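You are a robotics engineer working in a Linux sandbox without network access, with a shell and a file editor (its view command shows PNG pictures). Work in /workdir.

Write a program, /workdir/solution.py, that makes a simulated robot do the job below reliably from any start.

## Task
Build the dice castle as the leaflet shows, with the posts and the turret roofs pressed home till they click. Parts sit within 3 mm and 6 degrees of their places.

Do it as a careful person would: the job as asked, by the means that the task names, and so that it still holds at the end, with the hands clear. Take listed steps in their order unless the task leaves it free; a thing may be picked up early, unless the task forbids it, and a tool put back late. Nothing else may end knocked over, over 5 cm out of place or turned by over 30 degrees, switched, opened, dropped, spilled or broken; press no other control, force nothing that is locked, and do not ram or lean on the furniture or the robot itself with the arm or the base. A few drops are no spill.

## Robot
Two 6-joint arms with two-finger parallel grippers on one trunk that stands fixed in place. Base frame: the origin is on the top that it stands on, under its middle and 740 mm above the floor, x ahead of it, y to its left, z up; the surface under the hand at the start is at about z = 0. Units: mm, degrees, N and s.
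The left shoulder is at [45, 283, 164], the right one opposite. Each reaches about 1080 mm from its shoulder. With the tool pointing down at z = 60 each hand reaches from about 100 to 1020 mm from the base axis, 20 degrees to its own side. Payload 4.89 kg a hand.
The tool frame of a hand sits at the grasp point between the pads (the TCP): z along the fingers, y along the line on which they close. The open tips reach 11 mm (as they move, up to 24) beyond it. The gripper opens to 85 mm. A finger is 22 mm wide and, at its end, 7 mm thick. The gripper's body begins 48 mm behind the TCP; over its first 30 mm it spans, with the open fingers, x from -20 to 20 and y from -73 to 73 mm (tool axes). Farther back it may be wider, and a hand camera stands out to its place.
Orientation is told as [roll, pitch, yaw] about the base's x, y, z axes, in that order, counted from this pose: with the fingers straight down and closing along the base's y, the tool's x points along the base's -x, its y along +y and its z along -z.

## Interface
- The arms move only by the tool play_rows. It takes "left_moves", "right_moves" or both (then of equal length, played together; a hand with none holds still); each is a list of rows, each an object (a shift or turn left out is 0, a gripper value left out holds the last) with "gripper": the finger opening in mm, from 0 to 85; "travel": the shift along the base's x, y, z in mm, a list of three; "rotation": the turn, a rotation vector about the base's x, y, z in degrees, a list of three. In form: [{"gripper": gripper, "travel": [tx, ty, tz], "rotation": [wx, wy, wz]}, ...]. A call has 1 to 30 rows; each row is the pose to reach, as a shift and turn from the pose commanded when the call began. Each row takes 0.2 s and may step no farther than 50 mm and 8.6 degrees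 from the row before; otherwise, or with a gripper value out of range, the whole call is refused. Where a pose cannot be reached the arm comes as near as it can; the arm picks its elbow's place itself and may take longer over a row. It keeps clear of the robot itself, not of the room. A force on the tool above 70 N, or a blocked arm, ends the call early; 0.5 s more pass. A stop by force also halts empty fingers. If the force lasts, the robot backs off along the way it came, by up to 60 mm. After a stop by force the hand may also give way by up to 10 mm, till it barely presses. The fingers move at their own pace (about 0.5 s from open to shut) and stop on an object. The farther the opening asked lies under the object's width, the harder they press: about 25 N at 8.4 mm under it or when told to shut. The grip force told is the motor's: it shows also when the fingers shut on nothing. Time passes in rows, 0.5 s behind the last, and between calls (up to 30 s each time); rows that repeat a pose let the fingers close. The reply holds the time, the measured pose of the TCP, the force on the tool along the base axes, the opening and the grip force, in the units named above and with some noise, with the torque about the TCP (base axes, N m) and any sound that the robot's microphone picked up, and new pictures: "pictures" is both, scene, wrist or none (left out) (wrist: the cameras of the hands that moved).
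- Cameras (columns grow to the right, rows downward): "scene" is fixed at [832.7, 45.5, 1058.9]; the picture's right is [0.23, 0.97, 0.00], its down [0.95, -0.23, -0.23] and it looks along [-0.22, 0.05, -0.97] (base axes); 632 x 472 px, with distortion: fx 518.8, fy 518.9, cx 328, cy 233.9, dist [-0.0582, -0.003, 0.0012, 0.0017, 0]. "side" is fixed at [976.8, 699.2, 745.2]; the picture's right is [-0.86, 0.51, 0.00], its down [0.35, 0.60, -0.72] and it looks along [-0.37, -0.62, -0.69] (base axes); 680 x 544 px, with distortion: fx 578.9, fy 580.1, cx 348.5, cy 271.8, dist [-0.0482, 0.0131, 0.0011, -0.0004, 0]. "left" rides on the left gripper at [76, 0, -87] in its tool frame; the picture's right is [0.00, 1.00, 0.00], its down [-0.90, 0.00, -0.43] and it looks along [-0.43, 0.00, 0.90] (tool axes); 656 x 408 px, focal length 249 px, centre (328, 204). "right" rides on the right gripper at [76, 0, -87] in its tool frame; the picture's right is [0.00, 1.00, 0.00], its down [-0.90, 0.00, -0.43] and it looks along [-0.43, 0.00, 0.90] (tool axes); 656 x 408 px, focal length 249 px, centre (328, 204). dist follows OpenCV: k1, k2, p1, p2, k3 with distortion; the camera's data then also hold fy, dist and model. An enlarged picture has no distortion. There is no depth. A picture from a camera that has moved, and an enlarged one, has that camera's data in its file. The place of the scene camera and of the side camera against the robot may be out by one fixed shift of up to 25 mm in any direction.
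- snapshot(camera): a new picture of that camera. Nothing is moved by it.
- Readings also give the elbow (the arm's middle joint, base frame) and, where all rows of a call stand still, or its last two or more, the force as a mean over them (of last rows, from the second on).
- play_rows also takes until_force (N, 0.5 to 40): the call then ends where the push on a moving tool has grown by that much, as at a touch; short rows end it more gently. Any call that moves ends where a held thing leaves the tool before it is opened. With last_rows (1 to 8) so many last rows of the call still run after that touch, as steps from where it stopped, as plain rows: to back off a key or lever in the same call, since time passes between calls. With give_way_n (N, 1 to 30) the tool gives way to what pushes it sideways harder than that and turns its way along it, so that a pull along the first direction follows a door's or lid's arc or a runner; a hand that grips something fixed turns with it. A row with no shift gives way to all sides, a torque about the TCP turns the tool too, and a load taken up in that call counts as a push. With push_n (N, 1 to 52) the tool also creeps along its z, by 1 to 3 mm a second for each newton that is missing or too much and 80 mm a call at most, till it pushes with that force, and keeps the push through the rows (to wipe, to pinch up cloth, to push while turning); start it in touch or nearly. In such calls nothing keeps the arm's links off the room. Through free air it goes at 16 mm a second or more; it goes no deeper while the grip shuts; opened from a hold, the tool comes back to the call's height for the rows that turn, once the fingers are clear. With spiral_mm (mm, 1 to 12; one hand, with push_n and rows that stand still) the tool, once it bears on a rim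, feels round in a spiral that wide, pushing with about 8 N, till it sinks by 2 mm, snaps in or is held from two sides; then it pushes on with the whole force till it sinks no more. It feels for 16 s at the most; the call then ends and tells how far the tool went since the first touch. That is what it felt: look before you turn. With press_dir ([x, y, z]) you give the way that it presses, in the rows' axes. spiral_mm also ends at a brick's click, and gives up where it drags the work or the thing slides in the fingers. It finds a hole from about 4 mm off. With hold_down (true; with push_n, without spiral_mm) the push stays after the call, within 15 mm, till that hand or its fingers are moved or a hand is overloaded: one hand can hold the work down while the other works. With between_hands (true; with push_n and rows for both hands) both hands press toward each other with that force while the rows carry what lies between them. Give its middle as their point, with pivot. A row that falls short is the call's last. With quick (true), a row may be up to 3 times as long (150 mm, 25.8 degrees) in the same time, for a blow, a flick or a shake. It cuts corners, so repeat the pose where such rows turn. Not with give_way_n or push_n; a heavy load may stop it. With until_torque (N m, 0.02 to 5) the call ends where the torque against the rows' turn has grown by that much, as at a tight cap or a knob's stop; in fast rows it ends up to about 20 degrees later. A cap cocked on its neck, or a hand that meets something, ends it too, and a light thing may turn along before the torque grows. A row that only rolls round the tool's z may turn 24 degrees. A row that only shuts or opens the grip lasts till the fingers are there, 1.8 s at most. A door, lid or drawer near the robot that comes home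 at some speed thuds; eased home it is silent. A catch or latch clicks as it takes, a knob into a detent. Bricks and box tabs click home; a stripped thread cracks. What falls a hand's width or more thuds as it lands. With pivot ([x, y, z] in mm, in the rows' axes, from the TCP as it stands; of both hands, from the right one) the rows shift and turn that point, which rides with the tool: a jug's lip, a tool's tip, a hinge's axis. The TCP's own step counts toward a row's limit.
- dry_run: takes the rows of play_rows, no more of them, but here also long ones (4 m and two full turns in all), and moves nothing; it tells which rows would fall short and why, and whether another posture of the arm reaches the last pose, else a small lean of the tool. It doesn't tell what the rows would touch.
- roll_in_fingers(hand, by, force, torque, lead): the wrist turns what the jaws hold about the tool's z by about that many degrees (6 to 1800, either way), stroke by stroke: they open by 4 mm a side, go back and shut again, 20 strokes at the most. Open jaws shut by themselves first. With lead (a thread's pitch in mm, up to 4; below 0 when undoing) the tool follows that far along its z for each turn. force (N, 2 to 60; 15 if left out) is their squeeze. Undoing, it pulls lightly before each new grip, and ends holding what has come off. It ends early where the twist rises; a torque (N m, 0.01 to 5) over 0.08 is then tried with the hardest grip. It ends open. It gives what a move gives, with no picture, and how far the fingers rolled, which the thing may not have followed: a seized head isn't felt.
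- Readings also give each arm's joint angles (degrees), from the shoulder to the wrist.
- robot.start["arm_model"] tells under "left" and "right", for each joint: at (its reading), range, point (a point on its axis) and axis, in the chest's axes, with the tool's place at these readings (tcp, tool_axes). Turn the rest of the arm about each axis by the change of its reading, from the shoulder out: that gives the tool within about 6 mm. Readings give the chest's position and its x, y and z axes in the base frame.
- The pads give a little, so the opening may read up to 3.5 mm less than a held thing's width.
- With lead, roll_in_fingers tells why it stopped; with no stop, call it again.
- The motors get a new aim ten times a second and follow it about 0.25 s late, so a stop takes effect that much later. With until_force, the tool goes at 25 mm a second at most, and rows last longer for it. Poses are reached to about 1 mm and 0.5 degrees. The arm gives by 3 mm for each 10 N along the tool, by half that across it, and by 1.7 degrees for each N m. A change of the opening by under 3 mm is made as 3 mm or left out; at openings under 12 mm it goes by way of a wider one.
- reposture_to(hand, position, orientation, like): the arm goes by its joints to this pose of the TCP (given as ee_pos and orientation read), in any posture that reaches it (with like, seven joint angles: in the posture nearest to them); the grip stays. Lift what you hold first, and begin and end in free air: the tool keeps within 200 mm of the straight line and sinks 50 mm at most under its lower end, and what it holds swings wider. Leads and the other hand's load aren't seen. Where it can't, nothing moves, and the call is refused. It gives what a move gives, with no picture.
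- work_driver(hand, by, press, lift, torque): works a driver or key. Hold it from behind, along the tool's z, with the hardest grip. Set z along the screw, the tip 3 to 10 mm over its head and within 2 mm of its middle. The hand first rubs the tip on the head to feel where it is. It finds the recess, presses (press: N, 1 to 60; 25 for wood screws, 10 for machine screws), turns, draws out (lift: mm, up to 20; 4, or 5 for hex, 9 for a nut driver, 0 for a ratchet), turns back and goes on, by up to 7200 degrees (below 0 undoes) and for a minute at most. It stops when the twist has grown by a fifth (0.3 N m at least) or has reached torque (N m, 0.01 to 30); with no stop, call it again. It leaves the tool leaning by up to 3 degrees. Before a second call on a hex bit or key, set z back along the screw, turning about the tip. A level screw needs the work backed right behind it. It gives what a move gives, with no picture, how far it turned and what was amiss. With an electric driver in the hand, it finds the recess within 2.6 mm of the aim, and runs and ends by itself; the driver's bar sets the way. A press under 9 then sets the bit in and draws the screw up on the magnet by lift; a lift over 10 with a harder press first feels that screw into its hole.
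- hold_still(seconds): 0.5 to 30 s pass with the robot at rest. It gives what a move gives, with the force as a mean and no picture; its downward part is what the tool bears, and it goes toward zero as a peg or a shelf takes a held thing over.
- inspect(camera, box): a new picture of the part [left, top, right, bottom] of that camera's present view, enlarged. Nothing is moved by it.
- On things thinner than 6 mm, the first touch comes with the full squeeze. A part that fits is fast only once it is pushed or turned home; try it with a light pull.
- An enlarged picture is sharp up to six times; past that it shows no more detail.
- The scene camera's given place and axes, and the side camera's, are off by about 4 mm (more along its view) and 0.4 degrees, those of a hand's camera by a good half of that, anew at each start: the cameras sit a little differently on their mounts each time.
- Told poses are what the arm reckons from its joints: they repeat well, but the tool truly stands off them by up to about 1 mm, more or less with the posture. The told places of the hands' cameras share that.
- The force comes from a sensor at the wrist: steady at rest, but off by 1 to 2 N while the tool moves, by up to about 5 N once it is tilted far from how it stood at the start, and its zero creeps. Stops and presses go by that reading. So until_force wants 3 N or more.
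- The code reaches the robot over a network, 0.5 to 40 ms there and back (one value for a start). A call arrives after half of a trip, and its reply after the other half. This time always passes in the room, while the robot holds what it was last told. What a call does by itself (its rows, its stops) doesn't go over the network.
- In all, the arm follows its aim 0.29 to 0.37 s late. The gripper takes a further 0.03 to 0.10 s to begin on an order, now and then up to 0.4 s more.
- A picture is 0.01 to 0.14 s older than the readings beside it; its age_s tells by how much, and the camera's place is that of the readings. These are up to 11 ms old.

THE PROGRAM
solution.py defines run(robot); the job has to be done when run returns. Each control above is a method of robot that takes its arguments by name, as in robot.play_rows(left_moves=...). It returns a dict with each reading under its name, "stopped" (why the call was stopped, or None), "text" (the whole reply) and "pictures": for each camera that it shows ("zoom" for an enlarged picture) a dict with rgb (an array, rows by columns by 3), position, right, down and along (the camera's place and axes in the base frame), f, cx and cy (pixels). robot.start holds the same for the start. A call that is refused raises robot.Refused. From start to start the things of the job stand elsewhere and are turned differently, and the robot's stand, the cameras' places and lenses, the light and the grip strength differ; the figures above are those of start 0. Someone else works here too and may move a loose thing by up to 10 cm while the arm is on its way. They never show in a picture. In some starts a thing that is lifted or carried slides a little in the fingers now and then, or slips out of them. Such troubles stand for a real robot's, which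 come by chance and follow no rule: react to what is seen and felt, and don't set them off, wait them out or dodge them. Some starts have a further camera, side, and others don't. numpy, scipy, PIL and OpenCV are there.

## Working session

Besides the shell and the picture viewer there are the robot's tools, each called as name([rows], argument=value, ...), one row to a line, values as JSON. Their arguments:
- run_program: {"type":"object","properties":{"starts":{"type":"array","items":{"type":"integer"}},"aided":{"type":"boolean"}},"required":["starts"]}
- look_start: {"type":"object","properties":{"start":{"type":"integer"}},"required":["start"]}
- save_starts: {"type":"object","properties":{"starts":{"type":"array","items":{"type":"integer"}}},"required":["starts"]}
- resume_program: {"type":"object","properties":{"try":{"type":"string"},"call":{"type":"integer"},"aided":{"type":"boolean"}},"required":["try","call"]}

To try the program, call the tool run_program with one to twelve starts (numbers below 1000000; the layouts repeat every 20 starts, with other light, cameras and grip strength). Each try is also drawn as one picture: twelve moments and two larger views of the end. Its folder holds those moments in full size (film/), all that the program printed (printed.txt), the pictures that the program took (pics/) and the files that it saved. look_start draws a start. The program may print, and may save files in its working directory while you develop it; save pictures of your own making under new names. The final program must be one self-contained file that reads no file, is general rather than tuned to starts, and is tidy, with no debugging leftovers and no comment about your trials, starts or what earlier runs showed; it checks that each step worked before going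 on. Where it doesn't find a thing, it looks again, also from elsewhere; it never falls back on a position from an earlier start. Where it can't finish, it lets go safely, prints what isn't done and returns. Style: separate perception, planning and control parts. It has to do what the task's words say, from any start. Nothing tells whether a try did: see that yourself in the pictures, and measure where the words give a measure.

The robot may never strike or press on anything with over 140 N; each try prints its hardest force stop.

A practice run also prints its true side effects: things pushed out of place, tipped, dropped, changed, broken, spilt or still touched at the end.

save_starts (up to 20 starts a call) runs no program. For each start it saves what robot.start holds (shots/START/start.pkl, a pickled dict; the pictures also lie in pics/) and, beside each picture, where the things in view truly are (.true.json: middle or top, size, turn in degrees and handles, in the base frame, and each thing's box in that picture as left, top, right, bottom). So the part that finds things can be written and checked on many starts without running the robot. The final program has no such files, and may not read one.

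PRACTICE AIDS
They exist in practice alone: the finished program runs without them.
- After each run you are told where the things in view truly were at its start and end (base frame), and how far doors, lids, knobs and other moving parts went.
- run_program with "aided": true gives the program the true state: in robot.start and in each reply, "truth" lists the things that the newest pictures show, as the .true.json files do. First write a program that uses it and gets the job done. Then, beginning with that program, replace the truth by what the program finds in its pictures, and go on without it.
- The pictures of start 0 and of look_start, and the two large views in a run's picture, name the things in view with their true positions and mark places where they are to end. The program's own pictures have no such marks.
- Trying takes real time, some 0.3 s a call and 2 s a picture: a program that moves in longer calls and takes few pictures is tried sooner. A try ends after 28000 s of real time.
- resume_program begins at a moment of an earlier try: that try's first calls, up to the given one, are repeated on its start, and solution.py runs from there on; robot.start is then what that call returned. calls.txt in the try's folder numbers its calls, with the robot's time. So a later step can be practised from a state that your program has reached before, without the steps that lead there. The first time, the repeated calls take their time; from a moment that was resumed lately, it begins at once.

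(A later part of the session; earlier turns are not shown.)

```bash
cd /workdir; grep -E "STEP|DROP|heard|plan |PRINT|leant" runs/034_start54/log.txt | cut -c9-170
```

```text
STEP 12 roof
  plan roof [ 730.  -285.1    6.6] rpy[-0.2  0.2 12.4] truth-model [-195.    41.    -9.2] tilt 115 turn None 0.2 r0w25>r0
  #402 t874.4 r {'until_force': 6} pos[547.2, -0.6, 177.7] F[0.1, 0.6, 1.2] w24.4 heard: pop / stopped in row 11 (right hand): TOUCH 
  #411 t890.4 r {} pos[546.4, -1.2, 206.7] F[0.1, 0.7, 13.2] w0.0 heard: snap, snap 
STEP 13 roof
  plan roof [ 618.  -205.    21.5] rpy[170.1  64.8 106.5] truth-model [-90.  -25.6  -0.6] tilt 115 turn None 3.7 r55w25>r60
  #437 t952.6 r {'until_force': 6} pos[534.7, 84.4, 173.2] F[-0.8, -1.6, 0.4] w24.4 heard: pop / stopped in row 11 (right hand): TOUCH 
  #438 t953.9 r {} pos[534.7, 84.4, 173.1] F[-0.1, -1.8, -1.1] w38.7 heard: snap 
  #447 t974.0 r {} pos[547.1, 71.3, 206.2] F[0.8, 0.6, 22.5] w0.0 heard: snap 
STEP 14 roof
  plan roof [512.1  21.6  21.7] rpy[164.9  63.6   6.2] truth-model [-0.3  0.3 -0.6] tilt 115 turn None 6.1 l10w25_l11
  plan roof [ 537.8 -228.6   21.2] rpy[172.3  65.   71.7] truth-model [-0.2 -0.5 -0.3] tilt 115 turn None 5.9 r55w25>r60
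  #504 t1131.7 l {} pos[618.7, -1.4, 206.6] F[-0.1, 0.3, 23.5] w0.0 heard: snap 
STEP 15 roof
  plan roof [ 630.2 -156.6   21.4] rpy[-178.8   65.3    2. ] truth-model [-0.1 -0.2 -0.5] tilt 115 turn None 5.2 r40w25_r47
  plan roof [ 602.9 -155.9    6.4] rpy[ 0.1 -0.  -4.5] truth-model [ 0.1 -0.   0. ] tilt 0 turn None 0.2 r0w25>r0
  #556 t1261.6 r {} pos[619.0, 70.9, 206.3] F[-1.0, -0.6, 23.0] w0.0 heard: snap, pop 
  #585 t1313.8 r {} pos[619.3, 71.2, 206.3] F[0.0, 0.0, 24.4] w0.0 heard: snap 
STEP 16 banner
  plan banner [730.3 284.6  18. ] rpy[-0.   0.  -0.1] truth-model [-0.3  0.4  0. ] tilt 0 turn None 0.0 l0w5>l0
STEP 17 banner
  plan banner [730.6 184.8  18. ] rpy[  0.    0.  179.3] truth-model [-0.6  0.2 -0. ] tilt 0 turn None 0.0 l0w5>l0
```

run_program(starts=[62,63,64,65,66,67], aided=true)

```text
start 62: the program ran to its end; ended at 1271 s after 594 calls; force stops 0; side effects: none; picture: runs/035_start62/film.png
truly, at the start (base frame, mm): dice ramp middle [662.0, -237.0, 26.0], turned -80.0 degrees; battlement ring middle [587.0, -93.0, 19.0], turned -93.0 degrees; gate wall middle [501.0, 175.0, 56.0], turned 90.0 degrees; plain wall middle [501.0, 275.0, 56.0], turned 90.0 degrees; window wall middle [529.0, 359.0, 62.0], turned 180.0 degrees; window wall middle [530.0, 419.0, 62.0], turned -180.0 degrees; orange baffle middle [599.0, 362.0, 27.0], turned -86.0 degrees; yellow baffle middle [631.0, 285.0, 58.0], turned 90.0 degrees; banner middle [730.0, 185.0, 44.0], turned 90.0 degrees; banner middle [730.0, 285.0, 44.0], turned 90.0 degrees; corner post middle [500.0, -95.0, 71.0], turned 90.0 degrees; corner post middle [500.0, -160.0, 71.0], turned 90.0 degrees; corner post middle [500.0, -225.0, 71.0], turned 90.0 degrees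; corner post middle [500.0, -290.0, 71.0], turned 90.0 degrees; turret roof middle [740.0, -58.0, 14.0], turned -95.0 degrees; turret roof middle [715.0, -168.0, 14.0], turned -146.0 degrees
truly, at the end (base frame, mm): dice ramp middle [584.0, 35.0, 29.0], turned 90.0 degrees; battlement ring middle [584.0, 36.0, 145.0], turned -90.0 degrees; gate wall middle [620.0, 35.0, 70.0], turned 90.0 degrees; plain wall middle [548.0, 35.0, 70.0], turned 90.0 degrees; window wall middle [584.0, -1.0, 76.0], turned -180.0 degrees; window wall middle [584.0, 72.0, 76.0], turned -180.0 degrees; orange baffle middle [603.0, 35.0, 98.0], turned 90.0 degrees; yellow baffle middle [564.0, 35.0, 109.0], turned 90.0 degrees; banner middle [716.0, -12.0, 58.0], turned 90.0 degrees; banner middle [716.0, 82.0, 58.0], turned 90.0 degrees; corner post middle [548.0, 71.0, 75.0], turned 90.0 degrees; corner post middle [548.0, -1.0, 75.0], turned 90.0 degrees; corner post middle [620.0, 71.0, 75.0], turned 90.0 degrees; corner post middle [620.0, -1.0, 75.0], turned 90.0 degrees; turret roof middle [548.0, 72.0, 167.0], turned 124.0 degrees; turret roof middle [620.0, 72.0, 167.0], turned -151.0 degrees
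BUILT clicks 8 []

start 63: the simulator could not run this start; take another

start 64: the program ran to its end; ended at 1253 s after 544 calls; force stops 0; side effects: none; picture: runs/035_start64/film.png
truly, at the start (base frame, mm): dice ramp middle [746.0, -161.0, 26.0], turned -53.0 degrees; battlement ring middle [394.0, -247.0, 13.0], turned -4.0 degrees; gate wall middle [501.0, 175.0, 56.0], turned 90.0 degrees; plain wall middle [501.0, 275.0, 56.0], turned 90.0 degrees; window wall middle [530.0, 359.0, 62.0], turned -180.0 degrees; window wall middle [530.0, 419.0, 62.0], turned -180.0 degrees; orange baffle middle [620.0, 465.0, 20.0], turned -1.0 degrees; yellow baffle middle [631.0, 285.0, 58.0], turned 90.0 degrees; banner middle [730.0, 185.0, 44.0], turned 90.0 degrees; banner middle [730.0, 285.0, 44.0], turned 90.0 degrees; corner post middle [500.0, -95.0, 71.0], turned 90.0 degrees; corner post middle [500.0, -160.0, 71.0], turned 90.0 degrees; corner post middle [500.0, -225.0, 71.0], turned 90.0 degrees; corner post middle [500.0, -290.0, 71.0], turned 90.0 degrees; turret roof middle [443.0, -134.0, 11.0], turned 114.0 degrees; turret roof middle [492.0, -57.0, 14.0], turned -142.0 degrees
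truly, at the end (base frame, mm): dice ramp middle [583.0, 35.0, 29.0], turned 90.0 degrees; battlement ring middle [583.0, 35.0, 145.0], turned -90.0 degrees; gate wall middle [619.0, 35.0, 70.0], turned 90.0 degrees; plain wall middle [547.0, 35.0, 70.0], turned 90.0 degrees; window wall middle [583.0, -1.0, 76.0], turned -180.0 degrees; window wall middle [583.0, 71.0, 76.0], turned -180.0 degrees; orange baffle middle [602.0, 35.0, 98.0], turned 90.0 degrees; yellow baffle middle [564.0, 35.0, 109.0], turned 90.0 degrees; banner middle [715.0, 82.0, 58.0], turned 90.0 degrees; banner middle [715.0, -12.0, 58.0], turned 90.0 degrees; corner post middle [619.0, -1.0, 75.0], turned 90.0 degrees; corner post middle [547.0, 71.0, 75.0], turned 90.0 degrees; corner post middle [619.0, 71.0, 75.0], turned 89.0 degrees; corner post middle [547.0, -1.0, 75.0], turned 89.0 degrees; turret roof middle [620.0, -1.0, 167.0], turned 72.0 degrees; turret roof middle [547.0, 71.0, 167.0], turned 147.0 degrees
BUILT clicks 8 []

start 65: the program ran to its end; ended at 1400 s after 615 calls; force stops 0; side effects: none; picture: runs/035_start65/film.png
truly, at the start (base frame, mm): dice ramp middle [615.0, -265.0, 26.0], turned 90.0 degrees; battlement ring middle [591.0, -165.0, 19.0], turned 17.0 degrees; gate wall middle [501.0, 175.0, 56.0], turned 90.0 degrees; plain wall middle [501.0, 275.0, 56.0], turned 90.0 degrees; window wall middle [530.0, 359.0, 62.0], turned -180.0 degrees; window wall middle [530.0, 419.0, 62.0], turned -180.0 degrees; orange baffle middle [634.0, 175.0, 46.0], turned 90.0 degrees; yellow baffle middle [631.0, 285.0, 58.0], turned 90.0 degrees; banner middle [730.0, 185.0, 44.0], turned 90.0 degrees; banner middle [730.0, 285.0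, 44.0], turned 90.0 degrees; corner post middle [500.0, -95.0, 71.0], turned 90.0 degrees; corner post middle [500.0, -160.0, 71.0], turned 90.0 degrees; corner post middle [500.0, -225.0, 71.0], turned 90.0 degrees; corner post middle [500.0, -290.0, 71.0], turned 90.0 degrees; turret roof middle [708.0, -66.0, 14.0], turned -6.0 degrees; turret roof middle [410.0, -171.0, 8.0], turned -38.0 degrees
truly, at the end (base frame, mm): dice ramp middle [583.0, 36.0, 29.0], turned 90.0 degrees; battlement ring middle [583.0, 35.0, 145.0], turned 0.0 degrees; gate wall middle [619.0, 36.0, 70.0], turned 90.0 degrees; plain wall middle [547.0, 36.0, 70.0], turned 90.0 degrees; window wall middle [583.0, 0.0, 76.0], turned -180.0 degrees; window wall middle [583.0, 71.0, 76.0], turned -180.0 degrees; orange baffle middle [602.0, 35.0, 98.0], turned 90.0 degrees; yellow baffle middle [563.0, 36.0, 109.0], turned 90.0 degrees; banner middle [714.0, -12.0, 58.0], turned 90.0 degrees; banner middle [715.0, 83.0, 58.0], turned 91.0 degrees; corner post middle [547.0, -1.0, 75.0], turned 88.0 degrees; corner post middle [619.0, 71.0, 75.0], turned 90.0 degrees; corner post middle [619.0, -1.0, 75.0], turned 88.0 degrees; corner post middle [547.0, 71.0, 75.0], turned 89.0 degrees; turret roof middle [547.0, -1.0, 167.0], turned -104.0 degrees; turret roof middle [619.0, 71.0, 167.0], turned 86.0 degrees
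BUILT clicks 8 ['10:yellow baffle lost']

start 66: the program ran to its end; ended at 1144 s after 512 calls; force stops 0; side effects: none; picture: runs/035_start66/film.png
truly, at the start (base frame, mm): dice ramp middle [622.0, -251.0, 26.0], turned 157.0 degrees; battlement ring middle [681.0, -110.0, 19.0], turned -177.0 degrees; gate wall middle [501.0, 175.0, 56.0], turned 90.0 degrees; plain wall middle [501.0, 275.0, 56.0], turned 90.0 degrees; window wall middle [530.0, 359.0, 62.0], turned -180.0 degrees; window wall middle [530.0, 419.0, 62.0], turned -180.0 degrees; orange baffle middle [634.0, 175.0, 46.0], turned 90.0 degrees; yellow baffle middle [631.0, 285.0, 58.0], turned 90.0 degrees; banner middle [730.0, 185.0, 44.0], turned 90.0 degrees; banner middle [730.0, 285.0, 44.0], turned 90.0 degrees; corner post middle [500.0, -95.0, 71.0], turned 90.0 degrees; corner post middle [500.0, -160.0, 71.0], turned 90.0 degrees; corner post middle [500.0, -225.0, 71.0], turned 90.0 degrees; corner post middle [500.0, -290.0, 71.0], turned 90.0 degrees; turret roof middle [437.0, -195.0, 8.0], turned 11.0 degrees; turret roof middle [533.0, -231.0, 14.0], turned -108.0 degrees
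truly, at the end (base frame, mm): dice ramp middle [583.0, 35.0, 29.0], turned 90.0 degrees; battlement ring middle [582.0, 35.0, 145.0], turned 180.0 degrees; gate wall middle [618.0, 35.0, 70.0], turned 90.0 degrees; plain wall middle [547.0, 35.0, 70.0], turned 90.0 degrees; window wall middle [583.0, -2.0, 76.0], turned -180.0 degrees; window wall middle [582.0, 71.0, 76.0], turned -179.0 degrees; orange baffle middle [602.0, 35.0, 98.0], turned 90.0 degrees; yellow baffle middle [563.0, 35.0, 109.0], turned 90.0 degrees; banner middle [715.0, -11.0, 58.0], turned 90.0 degrees; banner middle [715.0, 82.0, 58.0], turned 90.0 degrees; corner post middle [546.0, 71.0, 75.0], turned 89.0 degrees; corner post middle [619.0, -1.0, 75.0], turned 90.0 degrees; corner post middle [618.0, 71.0, 75.0], turned 89.0 degrees; corner post middle [547.0, -1.0, 75.0], turned 89.0 degrees; turret roof middle [618.0, -1.0, 167.0], turned -42.0 degrees; turret roof middle [618.0, 71.0, 167.0], turned -168.0 degrees
BUILT clicks 8 []

start 67: the program ran to its end; ended at 1318 s after 603 calls; force stops 0; side effects: none; picture: runs/035_start67/film.png
truly, at the start (base frame, mm): dice ramp middle [615.0, -215.0, 26.0], turned 90.0 degrees; battlement ring middle [592.0, -81.0, 19.0], turned -152.0 degrees; gate wall middle [501.0, 225.0, 56.0], turned 90.0 degrees; plain wall middle [501.0, 325.0, 56.0], turned 90.0 degrees; window wall middle [530.0, 409.0, 62.0], turned -180.0 degrees; window wall middle [530.0, 469.0, 62.0], turned -180.0 degrees; orange baffle middle [701.0, 409.0, 24.0], turned -25.0 degrees; yellow baffle middle [631.0, 335.0, 58.0], turned 90.0 degrees; banner middle [730.0, 235.0, 44.0], turned 90.0 degrees; banner middle [730.0,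 335.0, 44.0], turned 90.0 degrees; corner post middle [500.0, -45.0, 71.0], turned 90.0 degrees; corner post middle [500.0, -110.0, 71.0], turned 90.0 degrees; corner post middle [500.0, -175.0, 71.0], turned 90.0 degrees; corner post middle [500.0, -240.0, 71.0], turned 90.0 degrees; turret roof middle [683.0, -196.0, 14.0], turned 2.0 degrees; turret roof middle [738.0, -180.0, 14.0], turned 69.0 degrees
truly, at the end (base frame, mm): dice ramp middle [583.0, 85.0, 29.0], turned 90.0 degrees; battlement ring middle [584.0, 84.0, 145.0], turned 180.0 degrees; gate wall middle [620.0, 84.0, 70.0], turned 90.0 degrees; plain wall middle [548.0, 84.0, 70.0], turned 90.0 degrees; window wall middle [584.0, 121.0, 76.0], turned 180.0 degrees; window wall middle [584.0, 49.0, 76.0], turned 180.0 degrees; orange baffle middle [603.0, 84.0, 98.0], turned 90.0 degrees; yellow baffle middle [564.0, 85.0, 109.0], turned 90.0 degrees; banner middle [716.0, 38.0, 58.0], turned 92.0 degrees; banner middle [715.0, 132.0, 58.0], turned 90.0 degrees; corner post middle [620.0, 121.0, 75.0], turned 92.0 degrees; corner post middle [620.0, 48.0, 75.0], turned 90.0 degrees; corner post middle [548.0, 49.0, 75.0], turned 89.0 degrees; corner post middle [548.0, 121.0, 75.0], turned 88.0 degrees; turret roof middle [548.0, 121.0, 167.0], turned -126.0 degrees; turret roof middle [620.0, 48.0, 167.0], turned -49.0 degrees
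BUILT clicks 8 ['13:roof lost']
```

```bash
cd /workdir; for r in runs/035_start6[24567]; do echo "$r pops $(grep -c 'pop' $r/log.txt) leant $(grep -c leant $r/log.txt)"; done; grep -B12 -A14 "PRINT Setback" runs/035_start65/log.txt | cut -c9-190; echo; grep -B8 -A8 "PRINT Setback" runs/035_start67/log.txt | cut -c9-190
```

```text
runs/035_start62 pops 3 leant 0
runs/035_start64 pops 1 leant 0
runs/035_start65 pops 6 leant 0
runs/035_start66 pops 1 leant 0
runs/035_start67 pops 4 leant 0
  #296 t641.6 l {'until_force': 6} pos[619.4, 34.6, 140.1] F[-0.1, 0.4, 0.8] w9.9 stopped in row 29 (left hand): TOUCH 
   fit119 castle_views base v2 sup0.50 d[ 0.6 -0.3  0.4  0.1 -0.1 -0.3] sd[0.1 0.1 0.1 0.1 0.1 0.1]
   fit120 castle_views post v1 sup0.71 d[-0.8 -0.7  0.1 -0.   0.   0.2] sd[0.1 0.1 0.2 0.2 0.1 0.1]
   fit121 castle_views post v1 sup0.87 d[ 0.9 -0.4  0.3 -0.  -0.1 -0.1] sd[0.3 0.2 0.3 0.1 0.1 0.1]
   fit122 <lambda> orange baffle v2 sup0.65 d[ 0.5 -0.3  0.1 -0.   0.   0.2] sd[0.1 0.1 0.1 0.2 0.1 0.1]
   truth-model [ 1.2 -1.2 -0.4] tilt 0 turn None clicks 4
STATE 10 call 300 t 644.3
STEP 10 yellow baffle
  plan yellow baffle [615.1 285.5  68.3] rpy[0.3 0.2 1.5] truth-model [-0.5 -1.  -0.5] tilt 4 turn None 0.0 l0w10>l0
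   fit123 grasp yellow baffle v1 sup0.91 d[-1.5 -0.4 -0.3 -0.3  3.5 -1.7] sd[0.  0.1 0.3 0.2 0.1 0.1]
  #305 t660.4 l {'until_force': 5} pos[615.1, 285.1, 89.1] F[-0.4, 0.6, -0.1] w28.6  
  #308 t664.7 l {} pos[615.2, 285.5, 216.4] F[0.1, 0.0, -1.3] w0.0 stopped in row 6 (left hand): the held thing left the tool 
PRINT Setback: the yellow baffle isn't where it was
   at check_load < play < follow < travel < insert < mount < _mount < persist
STATE 10a1 call 308 t 664.7
  search yellow baffle 3 views -> [690.5 287.1  18.2] rpy[-179.8   51.2 -162.7] tilt 129 s0.75 truth-model [ 0.5  0.2 -0.3] tilt 131 turn None (6s)
   saved search 124
  search yellow baffle 3 views -> [691.5 288.1  17. ] rpy[ 179.8   49.7 -163. ] tilt 130 s0.70 truth-model [-0.3 -0.8  0.4] tilt 131 turn None (5s)
   saved search 125
  plan yellow baffle [691.5 288.1  17. ] rpy[ 179.8   49.7 -163. ] truth-model [-0.3 -0.8  0.4] tilt 131 turn None 4.4 l5w54>>r0
   fit126 grasp yellow baffle v1 sup0.71 d[-0.1 -1.6  0.4 -0.1  0.2 -0.2] sd[0.1 0.  0.2 0.3 0.2 0.1]
  #326 t717.2 l {'until_force': 5} pos[676.9, 281.5, 33.5] F[-0.1, 0.5, 0.1] w68.3  
   fit127 grasp yellow baffle v1 sup0.60 d[-2.6 -2.7 -2.   3.9 -2.1  0.7] sd[0.4 0.3 0.2 0.1 0.1 0.2]
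   fit128 grasp yellow baffle v1 sup0.71 d[-1.7 -1.3  0.9  0.7 -0.3  0.3] sd[0.5 0.4 0.3 0.2 0.1 0.2]
  #336 t738.1 r {'until_force': 5} pos[600.4, 118.4, 280.7] F[4.7, 0.0, 0.9] w27.9  
   fit129 castle_views base v2 sup0.61 d[-0.1 -0.3 -0.4 -0.1  0.1 -0. ] sd[0.1 0.1 0.1 0.1 0.1 0.1]
   fit130 castle_views post v1 sup0.64 d[-0.3  0.7 -0.2  0.1  0.1 -0.2] sd[0.1 0.2 0.4 0.2 0.1 0.1]

  search roof 3 views -> [ 669.6 -202.2   21.2] rpy[-166.5   64.1 -138.3] tilt 115 s0.89 truth-model [ 0.  -0.6 -0.1] tilt 115 turn None (1s)
  plan roof [ 669.6 -202.2   21.2] rpy[-166.5   64.1 -138.3] truth-model [ 0.  -0.6 -0.1] tilt 115 turn None 5.9 r25w25_r62
   fit146 grasp roof v1 sup0.93 d[ 0.7 -0.4  0.8  0.2 -0.7  0.1] sd[0.2 0.1 0.1 1.4 0.8 0.7]
  #417 t877.5 r {'until_force': 5} pos[685.6, -194.4, 36.5] F[-0.3, 1.4, 0.5] w38.8  
  #421 t891.5 r {'until_force': 4} pos[599.8, -246.1, 30.3] F[0.8, -0.8, 0.2] w24.5 stopped in row 23 (right hand): TOUCH 
  search roof 3 views -> [ 609.3 -237.1    6. ] rpy[0.2 0.  0.4] tilt 0 s0.94 truth-model [0.7 0.1 0.4] tilt 0 turn None (1s)
  plan roof [ 609.3 -237.1    6. ] rpy[0.2 0.  0.4] truth-model [0.7 0.1 0.4] tilt 0 turn None 0.2 r0w25>r0
   fit147 grasp roof v1 sup0.08 d[-3.2  0.2 -0.1 -0.1  0.7 -0.1] sd[0.4 0.4 0.8 1.3 1.1 4.2]
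PRINT Setback: the roof isn't where it was
   at grasp < take < fetch < mount < _mount < persist
STATE 13a1 call 431 t 918.0
  search roof 3 views -> [ 653.1 -281.1    5.8] rpy[-0.3 -0.8 -7.7] tilt 1 s0.92 truth-model [0.1 0.  0.6] tilt 0 turn None (1s)
   saved search 148
  search roof 3 views -> [ 652.5 -281.2    6.2] rpy[ 0.   0.1 -0.9] tilt 0 s0.98 truth-model [0.5 0.2 0.2] tilt 0 turn None (1s)
   saved search 149
  plan roof [ 652.5 -281.2    6.2] rpy[ 0.   0.1 -0.9] truth-model [0.5 0.2 0.2] tilt 0 turn None 0.2 r0w25>r0
   fit150 grasp roof v1 sup0.92 d[ 0.2  0.   0.5  0.1  0.2 -0.5] sd[0.1 0.  0.2 0.2 0.2 1.8]
```

View /workdir/runs/035_start67/film.png

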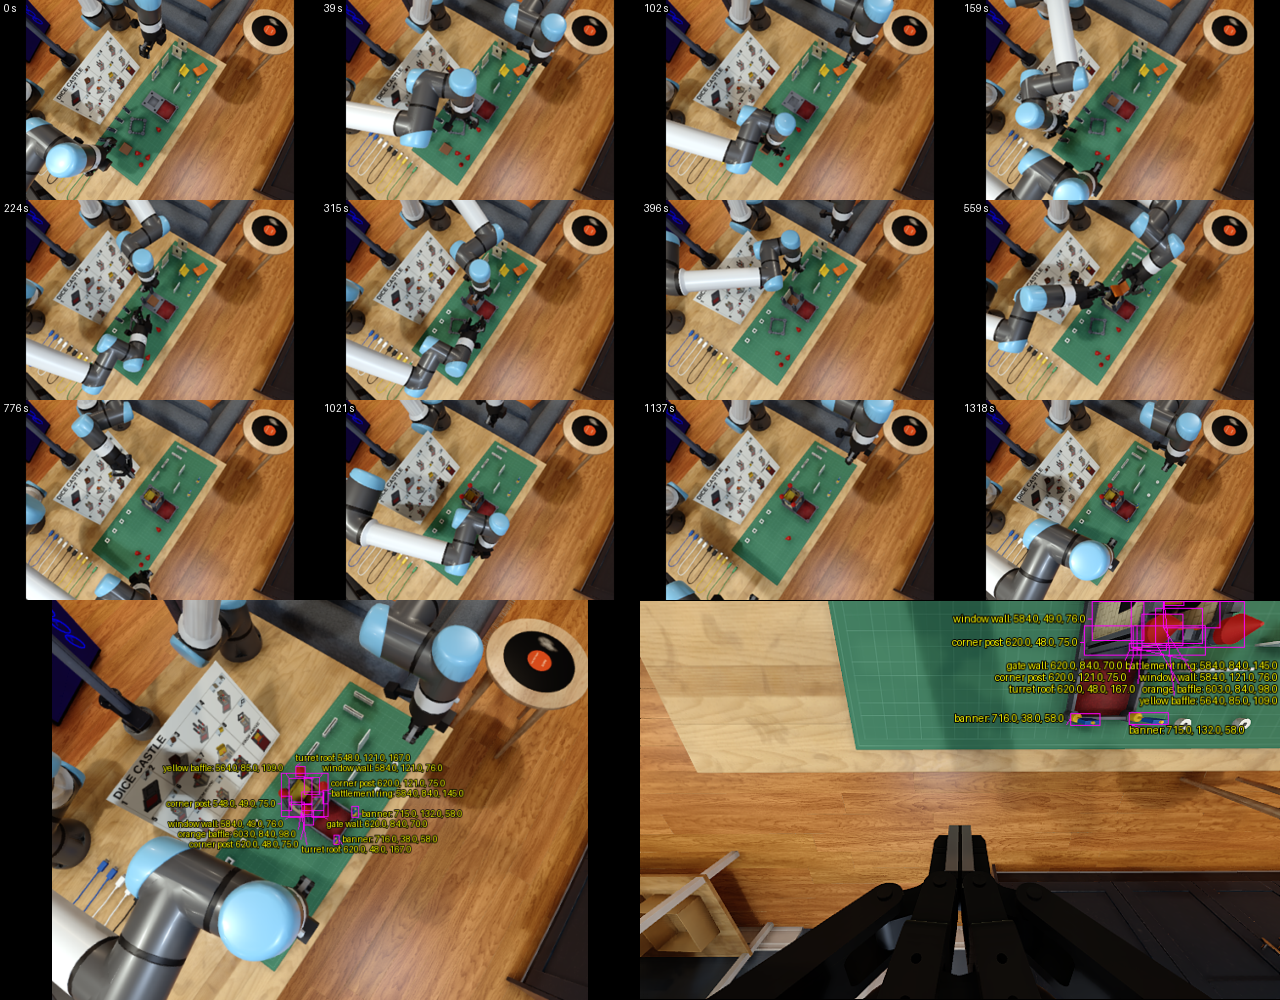

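```bash
cd /workdir; cat src/a_geometry.py src/b_shapes.py src/j_survey.py
```

```text
"""Builds the dice castle with two arms and their hand cameras.

Parts of this file: geometry, the kit's shapes, perception, planning, control, the job.
Poses are 4x4 matrices in the robot's base frame; units are mm, degrees, N and s.
"""
import collections
import functools
import itertools

import cv2
import numpy as np
from scipy import ndimage
from scipy.linalg import block_diag
from scipy.optimize import least_squares, linear_sum_assignment
from scipy.spatial import ConvexHull, cKDTree
from scipy.spatial.distance import cdist
from scipy.spatial.transform import Rotation


# ======================================================================================
# Geometry
# ======================================================================================

X, Y, Z = np.eye(3)


def frame(position=(0, 0, 0), axes=None):
    pose = np.eye(4)
    pose[:3, 3] = position
    if axes is not None:
        pose[:3, :3] = axes
    return pose


def shift(x=0.0, y=0.0, z=0.0):
    return frame((x, y, z))


def turn(axis, degrees=1.0):
    """Rotation about an axis through the origin; the axis' length scales the angle."""
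    return frame(axes=cv2.Rodrigues(np.radians(degrees) * np.asarray(axis, float))[0])


def inverse(pose):
    return frame(-pose[:3, :3].T @ pose[:3, 3], pose[:3, :3].T)


def apply(pose, points):
    return np.asarray(points, float) @ pose[:3, :3].T + pose[:3, 3]


def unit(vector):
    vector = np.asarray(vector, float)
    return vector / np.maximum(np.linalg.norm(vector, axis=-1, keepdims=True), 1e-12)


def turn_between(start, end):
    """Rotation vector (degrees, base axes) that takes one pose's axes to another's."""
    return Rotation.from_matrix(end[:3, :3] @ start[:3, :3].T).as_rotvec(degrees=True)


def angle_between(a, b):
    return float(np.degrees(np.arccos(np.clip(unit(a) @ unit(b), -1, 1))))


def gap_between(a, b):
    """Distance and angle between two poses."""
    return float(np.linalg.norm(a[:3, 3] - b[:3, 3])), float(np.linalg.norm(turn_between(a, b)))


def blend(start, end, share):
    pose = turn(turn_between(start, end), share) @ start
    pose[:3, 3] = start[:3, 3] + share * (end[:3, 3] - start[:3, 3])
    return pose


def align(source, target):
    """The smallest rotation that takes one direction to another."""
    axis = np.cross(source, target)
    if np.linalg.norm(axis) < 1e-9:
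        axis = np.cross(source, X if abs(unit(source)[0]) < 0.9 else Y)
    return turn(unit(axis), angle_between(source, target))


def bearing(azimuth, elevation):
    return apply(turn(Z, azimuth) @ turn(Y, -elevation), X)


HAND_DOWN = turn(Y, 180)


# ======================================================================================
# Shapes: unions of convex solids
# ======================================================================================

class Solid:
    """A convex piece of one colour."""

    def __init__(self, points, paint):
        hull = ConvexHull(points)
        self.paint = paint
        self.points, self.triangles = hull.points, hull.simplices
        self.vertices = hull.points[hull.vertices]
        self.planes = np.unique(np.round(hull.equations, 5), axis=0)
        self.edges = []
        for i, (corners, neighbours) in enumerate(zip(hull.simplices, hull.neighbors)):
            for k, j in enumerate(neighbours):
                normals = hull.equations[[i, j], :3]
                if j > i and normals[0] @ normals[1] < 0.9999:
                    self.edges.append((*hull.points[np.delete(corners, k)], *normals))


def box(xs, ys, zs, paint="grey"):
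    return Solid(np.array(list(itertools.product(xs, ys, zs)), float), paint)


def slab(outline, ys, paint):
    """An outline of (x, z) points drawn out along y."""
    return Solid(np.array([(x, y, z) for x, z in outline for y in ys], float), paint)


def circle(radius, x=0.0, y=0.0, z=0.0, sides=32):
    angle = np.arange(sides) * 2 * np.pi / sides
    return np.column_stack([x + radius * np.cos(angle), y + radius * np.sin(angle), np.full(sides, z)])


def square(half, x=0.0, y=0.0, z=0.0):
    return np.array([(x + i * half, y + j * half, z) for i, j in ((1, 1), (-1, 1), (-1, -1), (1, -1))])


def lathe(profile, paint="grey", x=0.0, y=0.0, sides=32):
    """A round solid from (radius, z) points."""
    return Solid(np.vstack([circle(radius, x, y, z, sides) for radius, z in profile]), paint)


Edges = collections.namedtuple("Edges", "point along left right inward rounded paint")


class Shape:
    """A thing's solids, the outlines of its holes, and points sampled on its edges and skin."""

    EDGE_STEP = 1.5

    def __init__(self, solids, holes=(), skin_step=4.0):
        self.solids = solids
        self.vertices = np.vstack([solid.vertices for solid in solids])
        self.low, self.high = self.vertices.min(axis=0), self.vertices.max(axis=0)
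        self.centre = (self.low + self.high) / 2
        self.radius = float(np.linalg.norm(self.vertices - self.centre, axis=1).max())
        self.planes = np.vstack([solid.planes for solid in solids])
        self.first_plane = np.cumsum([0] + [len(solid.planes) for solid in solids[:-1]])
        self.holes, self.skin_step = holes, skin_step

    def depth(self, points):
        """How far points lie outside (above 0) or inside (below 0); never more than the true distance."""
        heights = points @ self.planes[:, :3].T + self.planes[:, 3]
        return np.maximum.reduceat(heights, self.first_plane, axis=-1).min(axis=-1)

    def clearance(self, points, cap):
        points = points[np.all((points > self.low - cap) & (points < self.high + cap), axis=1)]
        return min(cap, float(self.depth(points).min())) if len(points) else cap

    def edges(self):
        lines = [(*edge, -unit(edge[2] + edge[3]), solid.paint) for solid in self.solids for edge in solid.edges]
        for loop in self.holes:
            lines += [(a, b, Z, -Z, unit((a + b) / 2 - loop.mean(axis=0)), self.solids[0].paint)
                      for a, b in zip(loop, np.roll(loop, 1, axis=0))]
        rows, paints, carried = [], [], 0.0
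        for a, b, left, right, inward, paint in lines:
            carried += np.linalg.norm(b - a) / self.EDGE_STEP
            count, carried = int(carried), carried % 1
            for share in (np.arange(count) + 0.5) / max(count, 1):
                rows.append((a + share * (b - a), unit(b - a), left, right, inward))
                paints.append(paint)
        point, along, left, right, inward = np.array(rows).transpose(1, 0, 2)
        rounded = np.sum(left * right, axis=1) > np.cos(np.radians(13))
        # An edge of one solid is no edge of the whole where other solids bury it or run flush with it.
        angle = (np.arange(36) + 0.27) * np.pi / 18
        ring = (np.cos(angle)[:, None, None] * inward + np.sin(angle)[:, None, None] * np.cross(along, inward))
        filled = sum(self.depth(point + 0.1 * probe) < 0 for probe in ring)
        is_hole = np.sum(left * right, axis=1) < -0.999
        keep = is_hole | np.where(rounded, filled < 20, (np.abs(filled - 18) > 1) & (filled < 35))
        return Edges(*(values[keep] for values in (point, along, left, right, inward, rounded, np.array(paints))))

    def skin(self):
        points = [self.vertices]
        for solid in self.solids:
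            for corners in solid.points[solid.triangles]:
                steps = int(np.ptp(corners, axis=0).max() / self.skin_step * 1.5) + 1
                i, j = np.triu_indices(steps + 1)
                points.append(np.column_stack([i, j - i, steps - j]) @ corners / steps)
        points = np.vstack(points)
        return points[np.unique(np.round(points / self.skin_step), axis=0, return_index=True)[1]]

    def hides(self, points, eye):
        """Which points (in the shape's frame) the shape covers, seen from the eye."""
        hidden = np.zeros(len(points), bool)
        rays = eye - points
        share = np.clip(np.sum((self.centre - points) * rays, axis=1) / np.sum(rays * rays, axis=1), 0, 1)
        near = np.linalg.norm(points + share[:, None] * rays - self.centre, axis=1) < self.radius + 1
        if near.any():
            normals = self.planes[:, :3].T.astype(np.float32)
            height = points[near].astype(np.float32) @ normals + (self.planes[:, 3] + 0.06).astype(np.float32)
            rate = rays[near].astype(np.float32) @ normals
            reach = -height / np.where(np.abs(rate) < 1e-6, np.float32(1e-6), rate)
            enter = np.maximum.reduceat(np.where(rate <= -1e-6, reach, 0), self.first_plane, axis=1)
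            leave = np.minimum.reduceat(np.where(rate > -1e-6, reach, 1), self.first_plane, axis=1)
            hidden[near] = np.any(np.maximum(enter, 0) < np.minimum(leave, 1), axis=1)
        return hidden


# ======================================================================================
# The job: looking for the things
# ======================================================================================

def patch(centre, half, height):
    """Points that span a block of space standing on the mat."""
    return np.array(list(itertools.product((-half, 0, half), (-half, 0, half), (0, height)))) + (*centre[:2], MAT_THICKNESS)


class Surveyor:
    """Takes the cameras about and fills in the scene from what they show."""

    def __init__(self, crew):
        self.crew = crew
        self.searches = 0       # each search looks from other sides than the one before
        self.overhead = None    # where the room's camera truly is

    def first_survey(self):
        """Finds the mat, the leaflet, the base and the parts, and calibrates the hand cameras on the base."""
        crew = self.crew
        overview = self._overview()
        scene = crew.scene
        scene.unknown = [scene.unknown_space(*scene.bounds())]
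        views = []
        for azimuths in ((180, 90, 0, 270), (45, 135, 225, 315)):
            views += self._sweep(azimuths)
            scene.mat = find_mat(views) or scene.mat
            if found := Search(views, scene.mat, *scene.bounds()).find({BASE: 1}):
                break
        else:
            raise Setback("the base isn't seen")
        base = found[0].thing
        views += [view for arm in crew.arms.values() for view in crew.look_round(
            apply(base.pose, base.shape.vertices), (45, 315) if arm.side == "left" else (135, 225), 300, 65, arms=[arm])]
        self._calibrate(views, base)
        scene.castle = [base]
        self._collect_kit(views)
        self._place_leaflet(overview)
        scene.unknown = []

    def _overview(self):
        """Finds the mat and the leaflet in the room's camera, with the arms farther aside if need be."""
        crew = self.crew
        pictures = crew.link.readings["pictures"]
        for attempt in range(3):
            views = {name: crew.fixed_view(pictures[name]) for name in ("scene", "side") if name in pictures}
            mat, leaflet = find_mat(views.values()), find_leaflet(views["scene"])
            if mat and (leaflet is not None or attempt == 2):
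                crew.scene = Scene(mat, None if leaflet is None else Thing(LEAFLET, leaflet))
                return views["scene"]
            for arm in crew.arms.values():
                arm.line(shift(0, 60 * np.sign(arm.pose[1, 3]), 40) @ arm.pose)
            pictures = crew.link.call("snapshot", camera="scene")["pictures"]
        raise Setback("the mat isn't seen")

    def _sweep(self, azimuths):
        """Views of both halves of the mat."""
        mat, crew = self.crew.scene.mat, self.crew
        views = []
        for side, sign in (("left", 1), ("right", -1)):
            points = patch(mat.spot(-0.2, 0.52 * sign), 0.55 * mat.half[1], 100)
            views += crew.look_round(points, [sign * azimuth for azimuth in azimuths], 380, arms=[crew.arms[side]])
        return views

    def _calibrate(self, views, base):
        base.pose, mounts = calibrate(views, base, {side: arm.mount for side, arm in self.crew.arms.items()})
        base.pose = levelled(base.pose, MAT_THICKNESS + BASE_HEIGHT)
        for side, arm in self.crew.arms.items():
            arm.mount = mounts[side]
        for view in views:
            view.camera = view.tool @ mounts[view.side]

    def _place_leaflet(self, overview):
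        """The room's camera stands off its told place; the kit tells by how much, and so where the leaflet is."""
        scene = self.crew.scene
        kit = Fit(scene.things(), spread(13, 0.4), [overview], most=120, pivot=overview.camera[:3, 3])
        correction = inverse(kit.motion) if kit.support > 0.4 else np.eye(4)
        self.overhead = correction @ overview.camera
        if scene.leaflet:
            scene.leaflet.pose = levelled(correction @ scene.leaflet.pose, 0)
            self._fit_leaflet(overview, 8)

    def _fit_leaflet(self, overview, doubt):
        """Refines the leaflet's pose, which is off by about so many millimetres; tells whether it was seen."""
        leaflet, overview.camera = self.crew.scene.leaflet, self.overhead
        fit = Fit([leaflet], spread((doubt, doubt, 1), (0.2, 0.2, doubt / 5)), [overview])
        if fit.support > 0.6:
            leaflet.pose = fit.pose
        return fit.support > 0.6

    def check_leaflet(self):
        crew = self.crew
        if crew.scene.is_leaflet_brushed:
            overview = crew.fixed_view(crew.link.call("snapshot", camera="scene")["pictures"]["scene"])
            crew.scene.is_leaflet_brushed = not self._fit_leaflet(overview, 15)

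    def _collect_kit(self, views):
        """The tall things come first, since they hide the others in part."""
        scene = self.crew.scene
        counts = collections.Counter(step.kind for step in STEPS)
        tall = {kind: count for kind, count in counts.items() if kind.is_slender}
        for wanted in (tall | {STAND: 2}, counts - collections.Counter(tall)):
            for sighting in Search(views, scene.mat, *scene.bounds(), scene.things()).find(wanted, laid_out_rests):
                scene.add(sighting)

    def _collect(self, kind, search):
        sighting = search.find_one(kind)
        if sighting:
            self.crew.scene.add(sighting)
        return sighting and sighting.thing

    def _views_round(self, points, distance):
        scene = self.crew.scene
        self.searches += 1
        scene.unknown = [scene.unknown_space(points.min(axis=0), points.max(axis=0))]
        try:
            return self.crew.look_round(points, np.array([30, 150, 270]) + 47 * (self.searches % 5), distance, 50)
        finally:
            scene.unknown = []

    def search_near(self, kind, centre, half, height):
        """Looks for a thing round a place from several sides; adds it to the scene and returns it, or None."""
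        scene, points = self.crew.scene, patch(centre, half, height)
        views = self._views_round(points, max(210, 2.5 * half))
        low, high = points.min(axis=0) - (10, 10, MAT_THICKNESS), points.max(axis=0) + 10
        search = Search(views, scene.mat, low, high, scene.things(), float(np.clip(half / 25, 1.5, 3)))
        return self._collect(kind, search)

    def search_everywhere(self, kind):
        scene = self.crew.scene
        self.searches += 1
        views = self._sweep(np.array([180, 90, 0, 270]) + 23 * (self.searches % 4))
        return self._collect(kind, Search(views, scene.mat, *scene.bounds(), scene.things()))

    def examine(self, thing):
        """Takes closer looks at a loose thing till one has it in its middle; returns it as it is then found."""
        for _ in range(3):
            self.crew.scene.loose.remove(thing)
            top = apply(thing.pose, thing.shape.vertices)[:, 2].max()
            expected, thing = thing, self.search_near(thing.kind, thing.centre, thing.shape.radius + 12, max(top, 45))
            if thing is None:
                raise Lost(expected)
            if np.linalg.norm(thing.centre - expected.centre) < 12:
                break
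        thing.examined = True
        return thing

    def find_again(self, thing):
        """Looks for a thing that was moved or has dropped, first round where it was."""
        if thing.kind is BASE:
            return self._find_castle()
        reach = min(thing.shape.radius, 50) + 105
        height = max(np.ptp(thing.shape.vertices, axis=0).max(), 60)
        return self.search_near(thing.kind, thing.centre, reach, height) or self.search_everywhere(thing.kind)

    def _find_castle(self):
        scene = self.crew.scene
        points = patch(scene.castle[0].centre, 200, 10 + max(thing.centre[2] for thing in scene.castle))
        views = self._views_round(points, 380)
        low, high = points.min(axis=0) - Z * MAT_THICKNESS, points.max(axis=0)
        for sighting in Search(views, scene.mat, low, high, scene.loose + scene.holders).find({BASE: 1}):
            scene.move_castle(sighting.thing.pose)
        fit = Fit(scene.castle, spread((4, 4, 1), (0.2, 0.2, 2)), views, scene.loose + scene.holders, most=150)
        if fit.support < 0.4:
            raise Lost(scene.castle[0])
        scene.move_castle(fit.pose)
```

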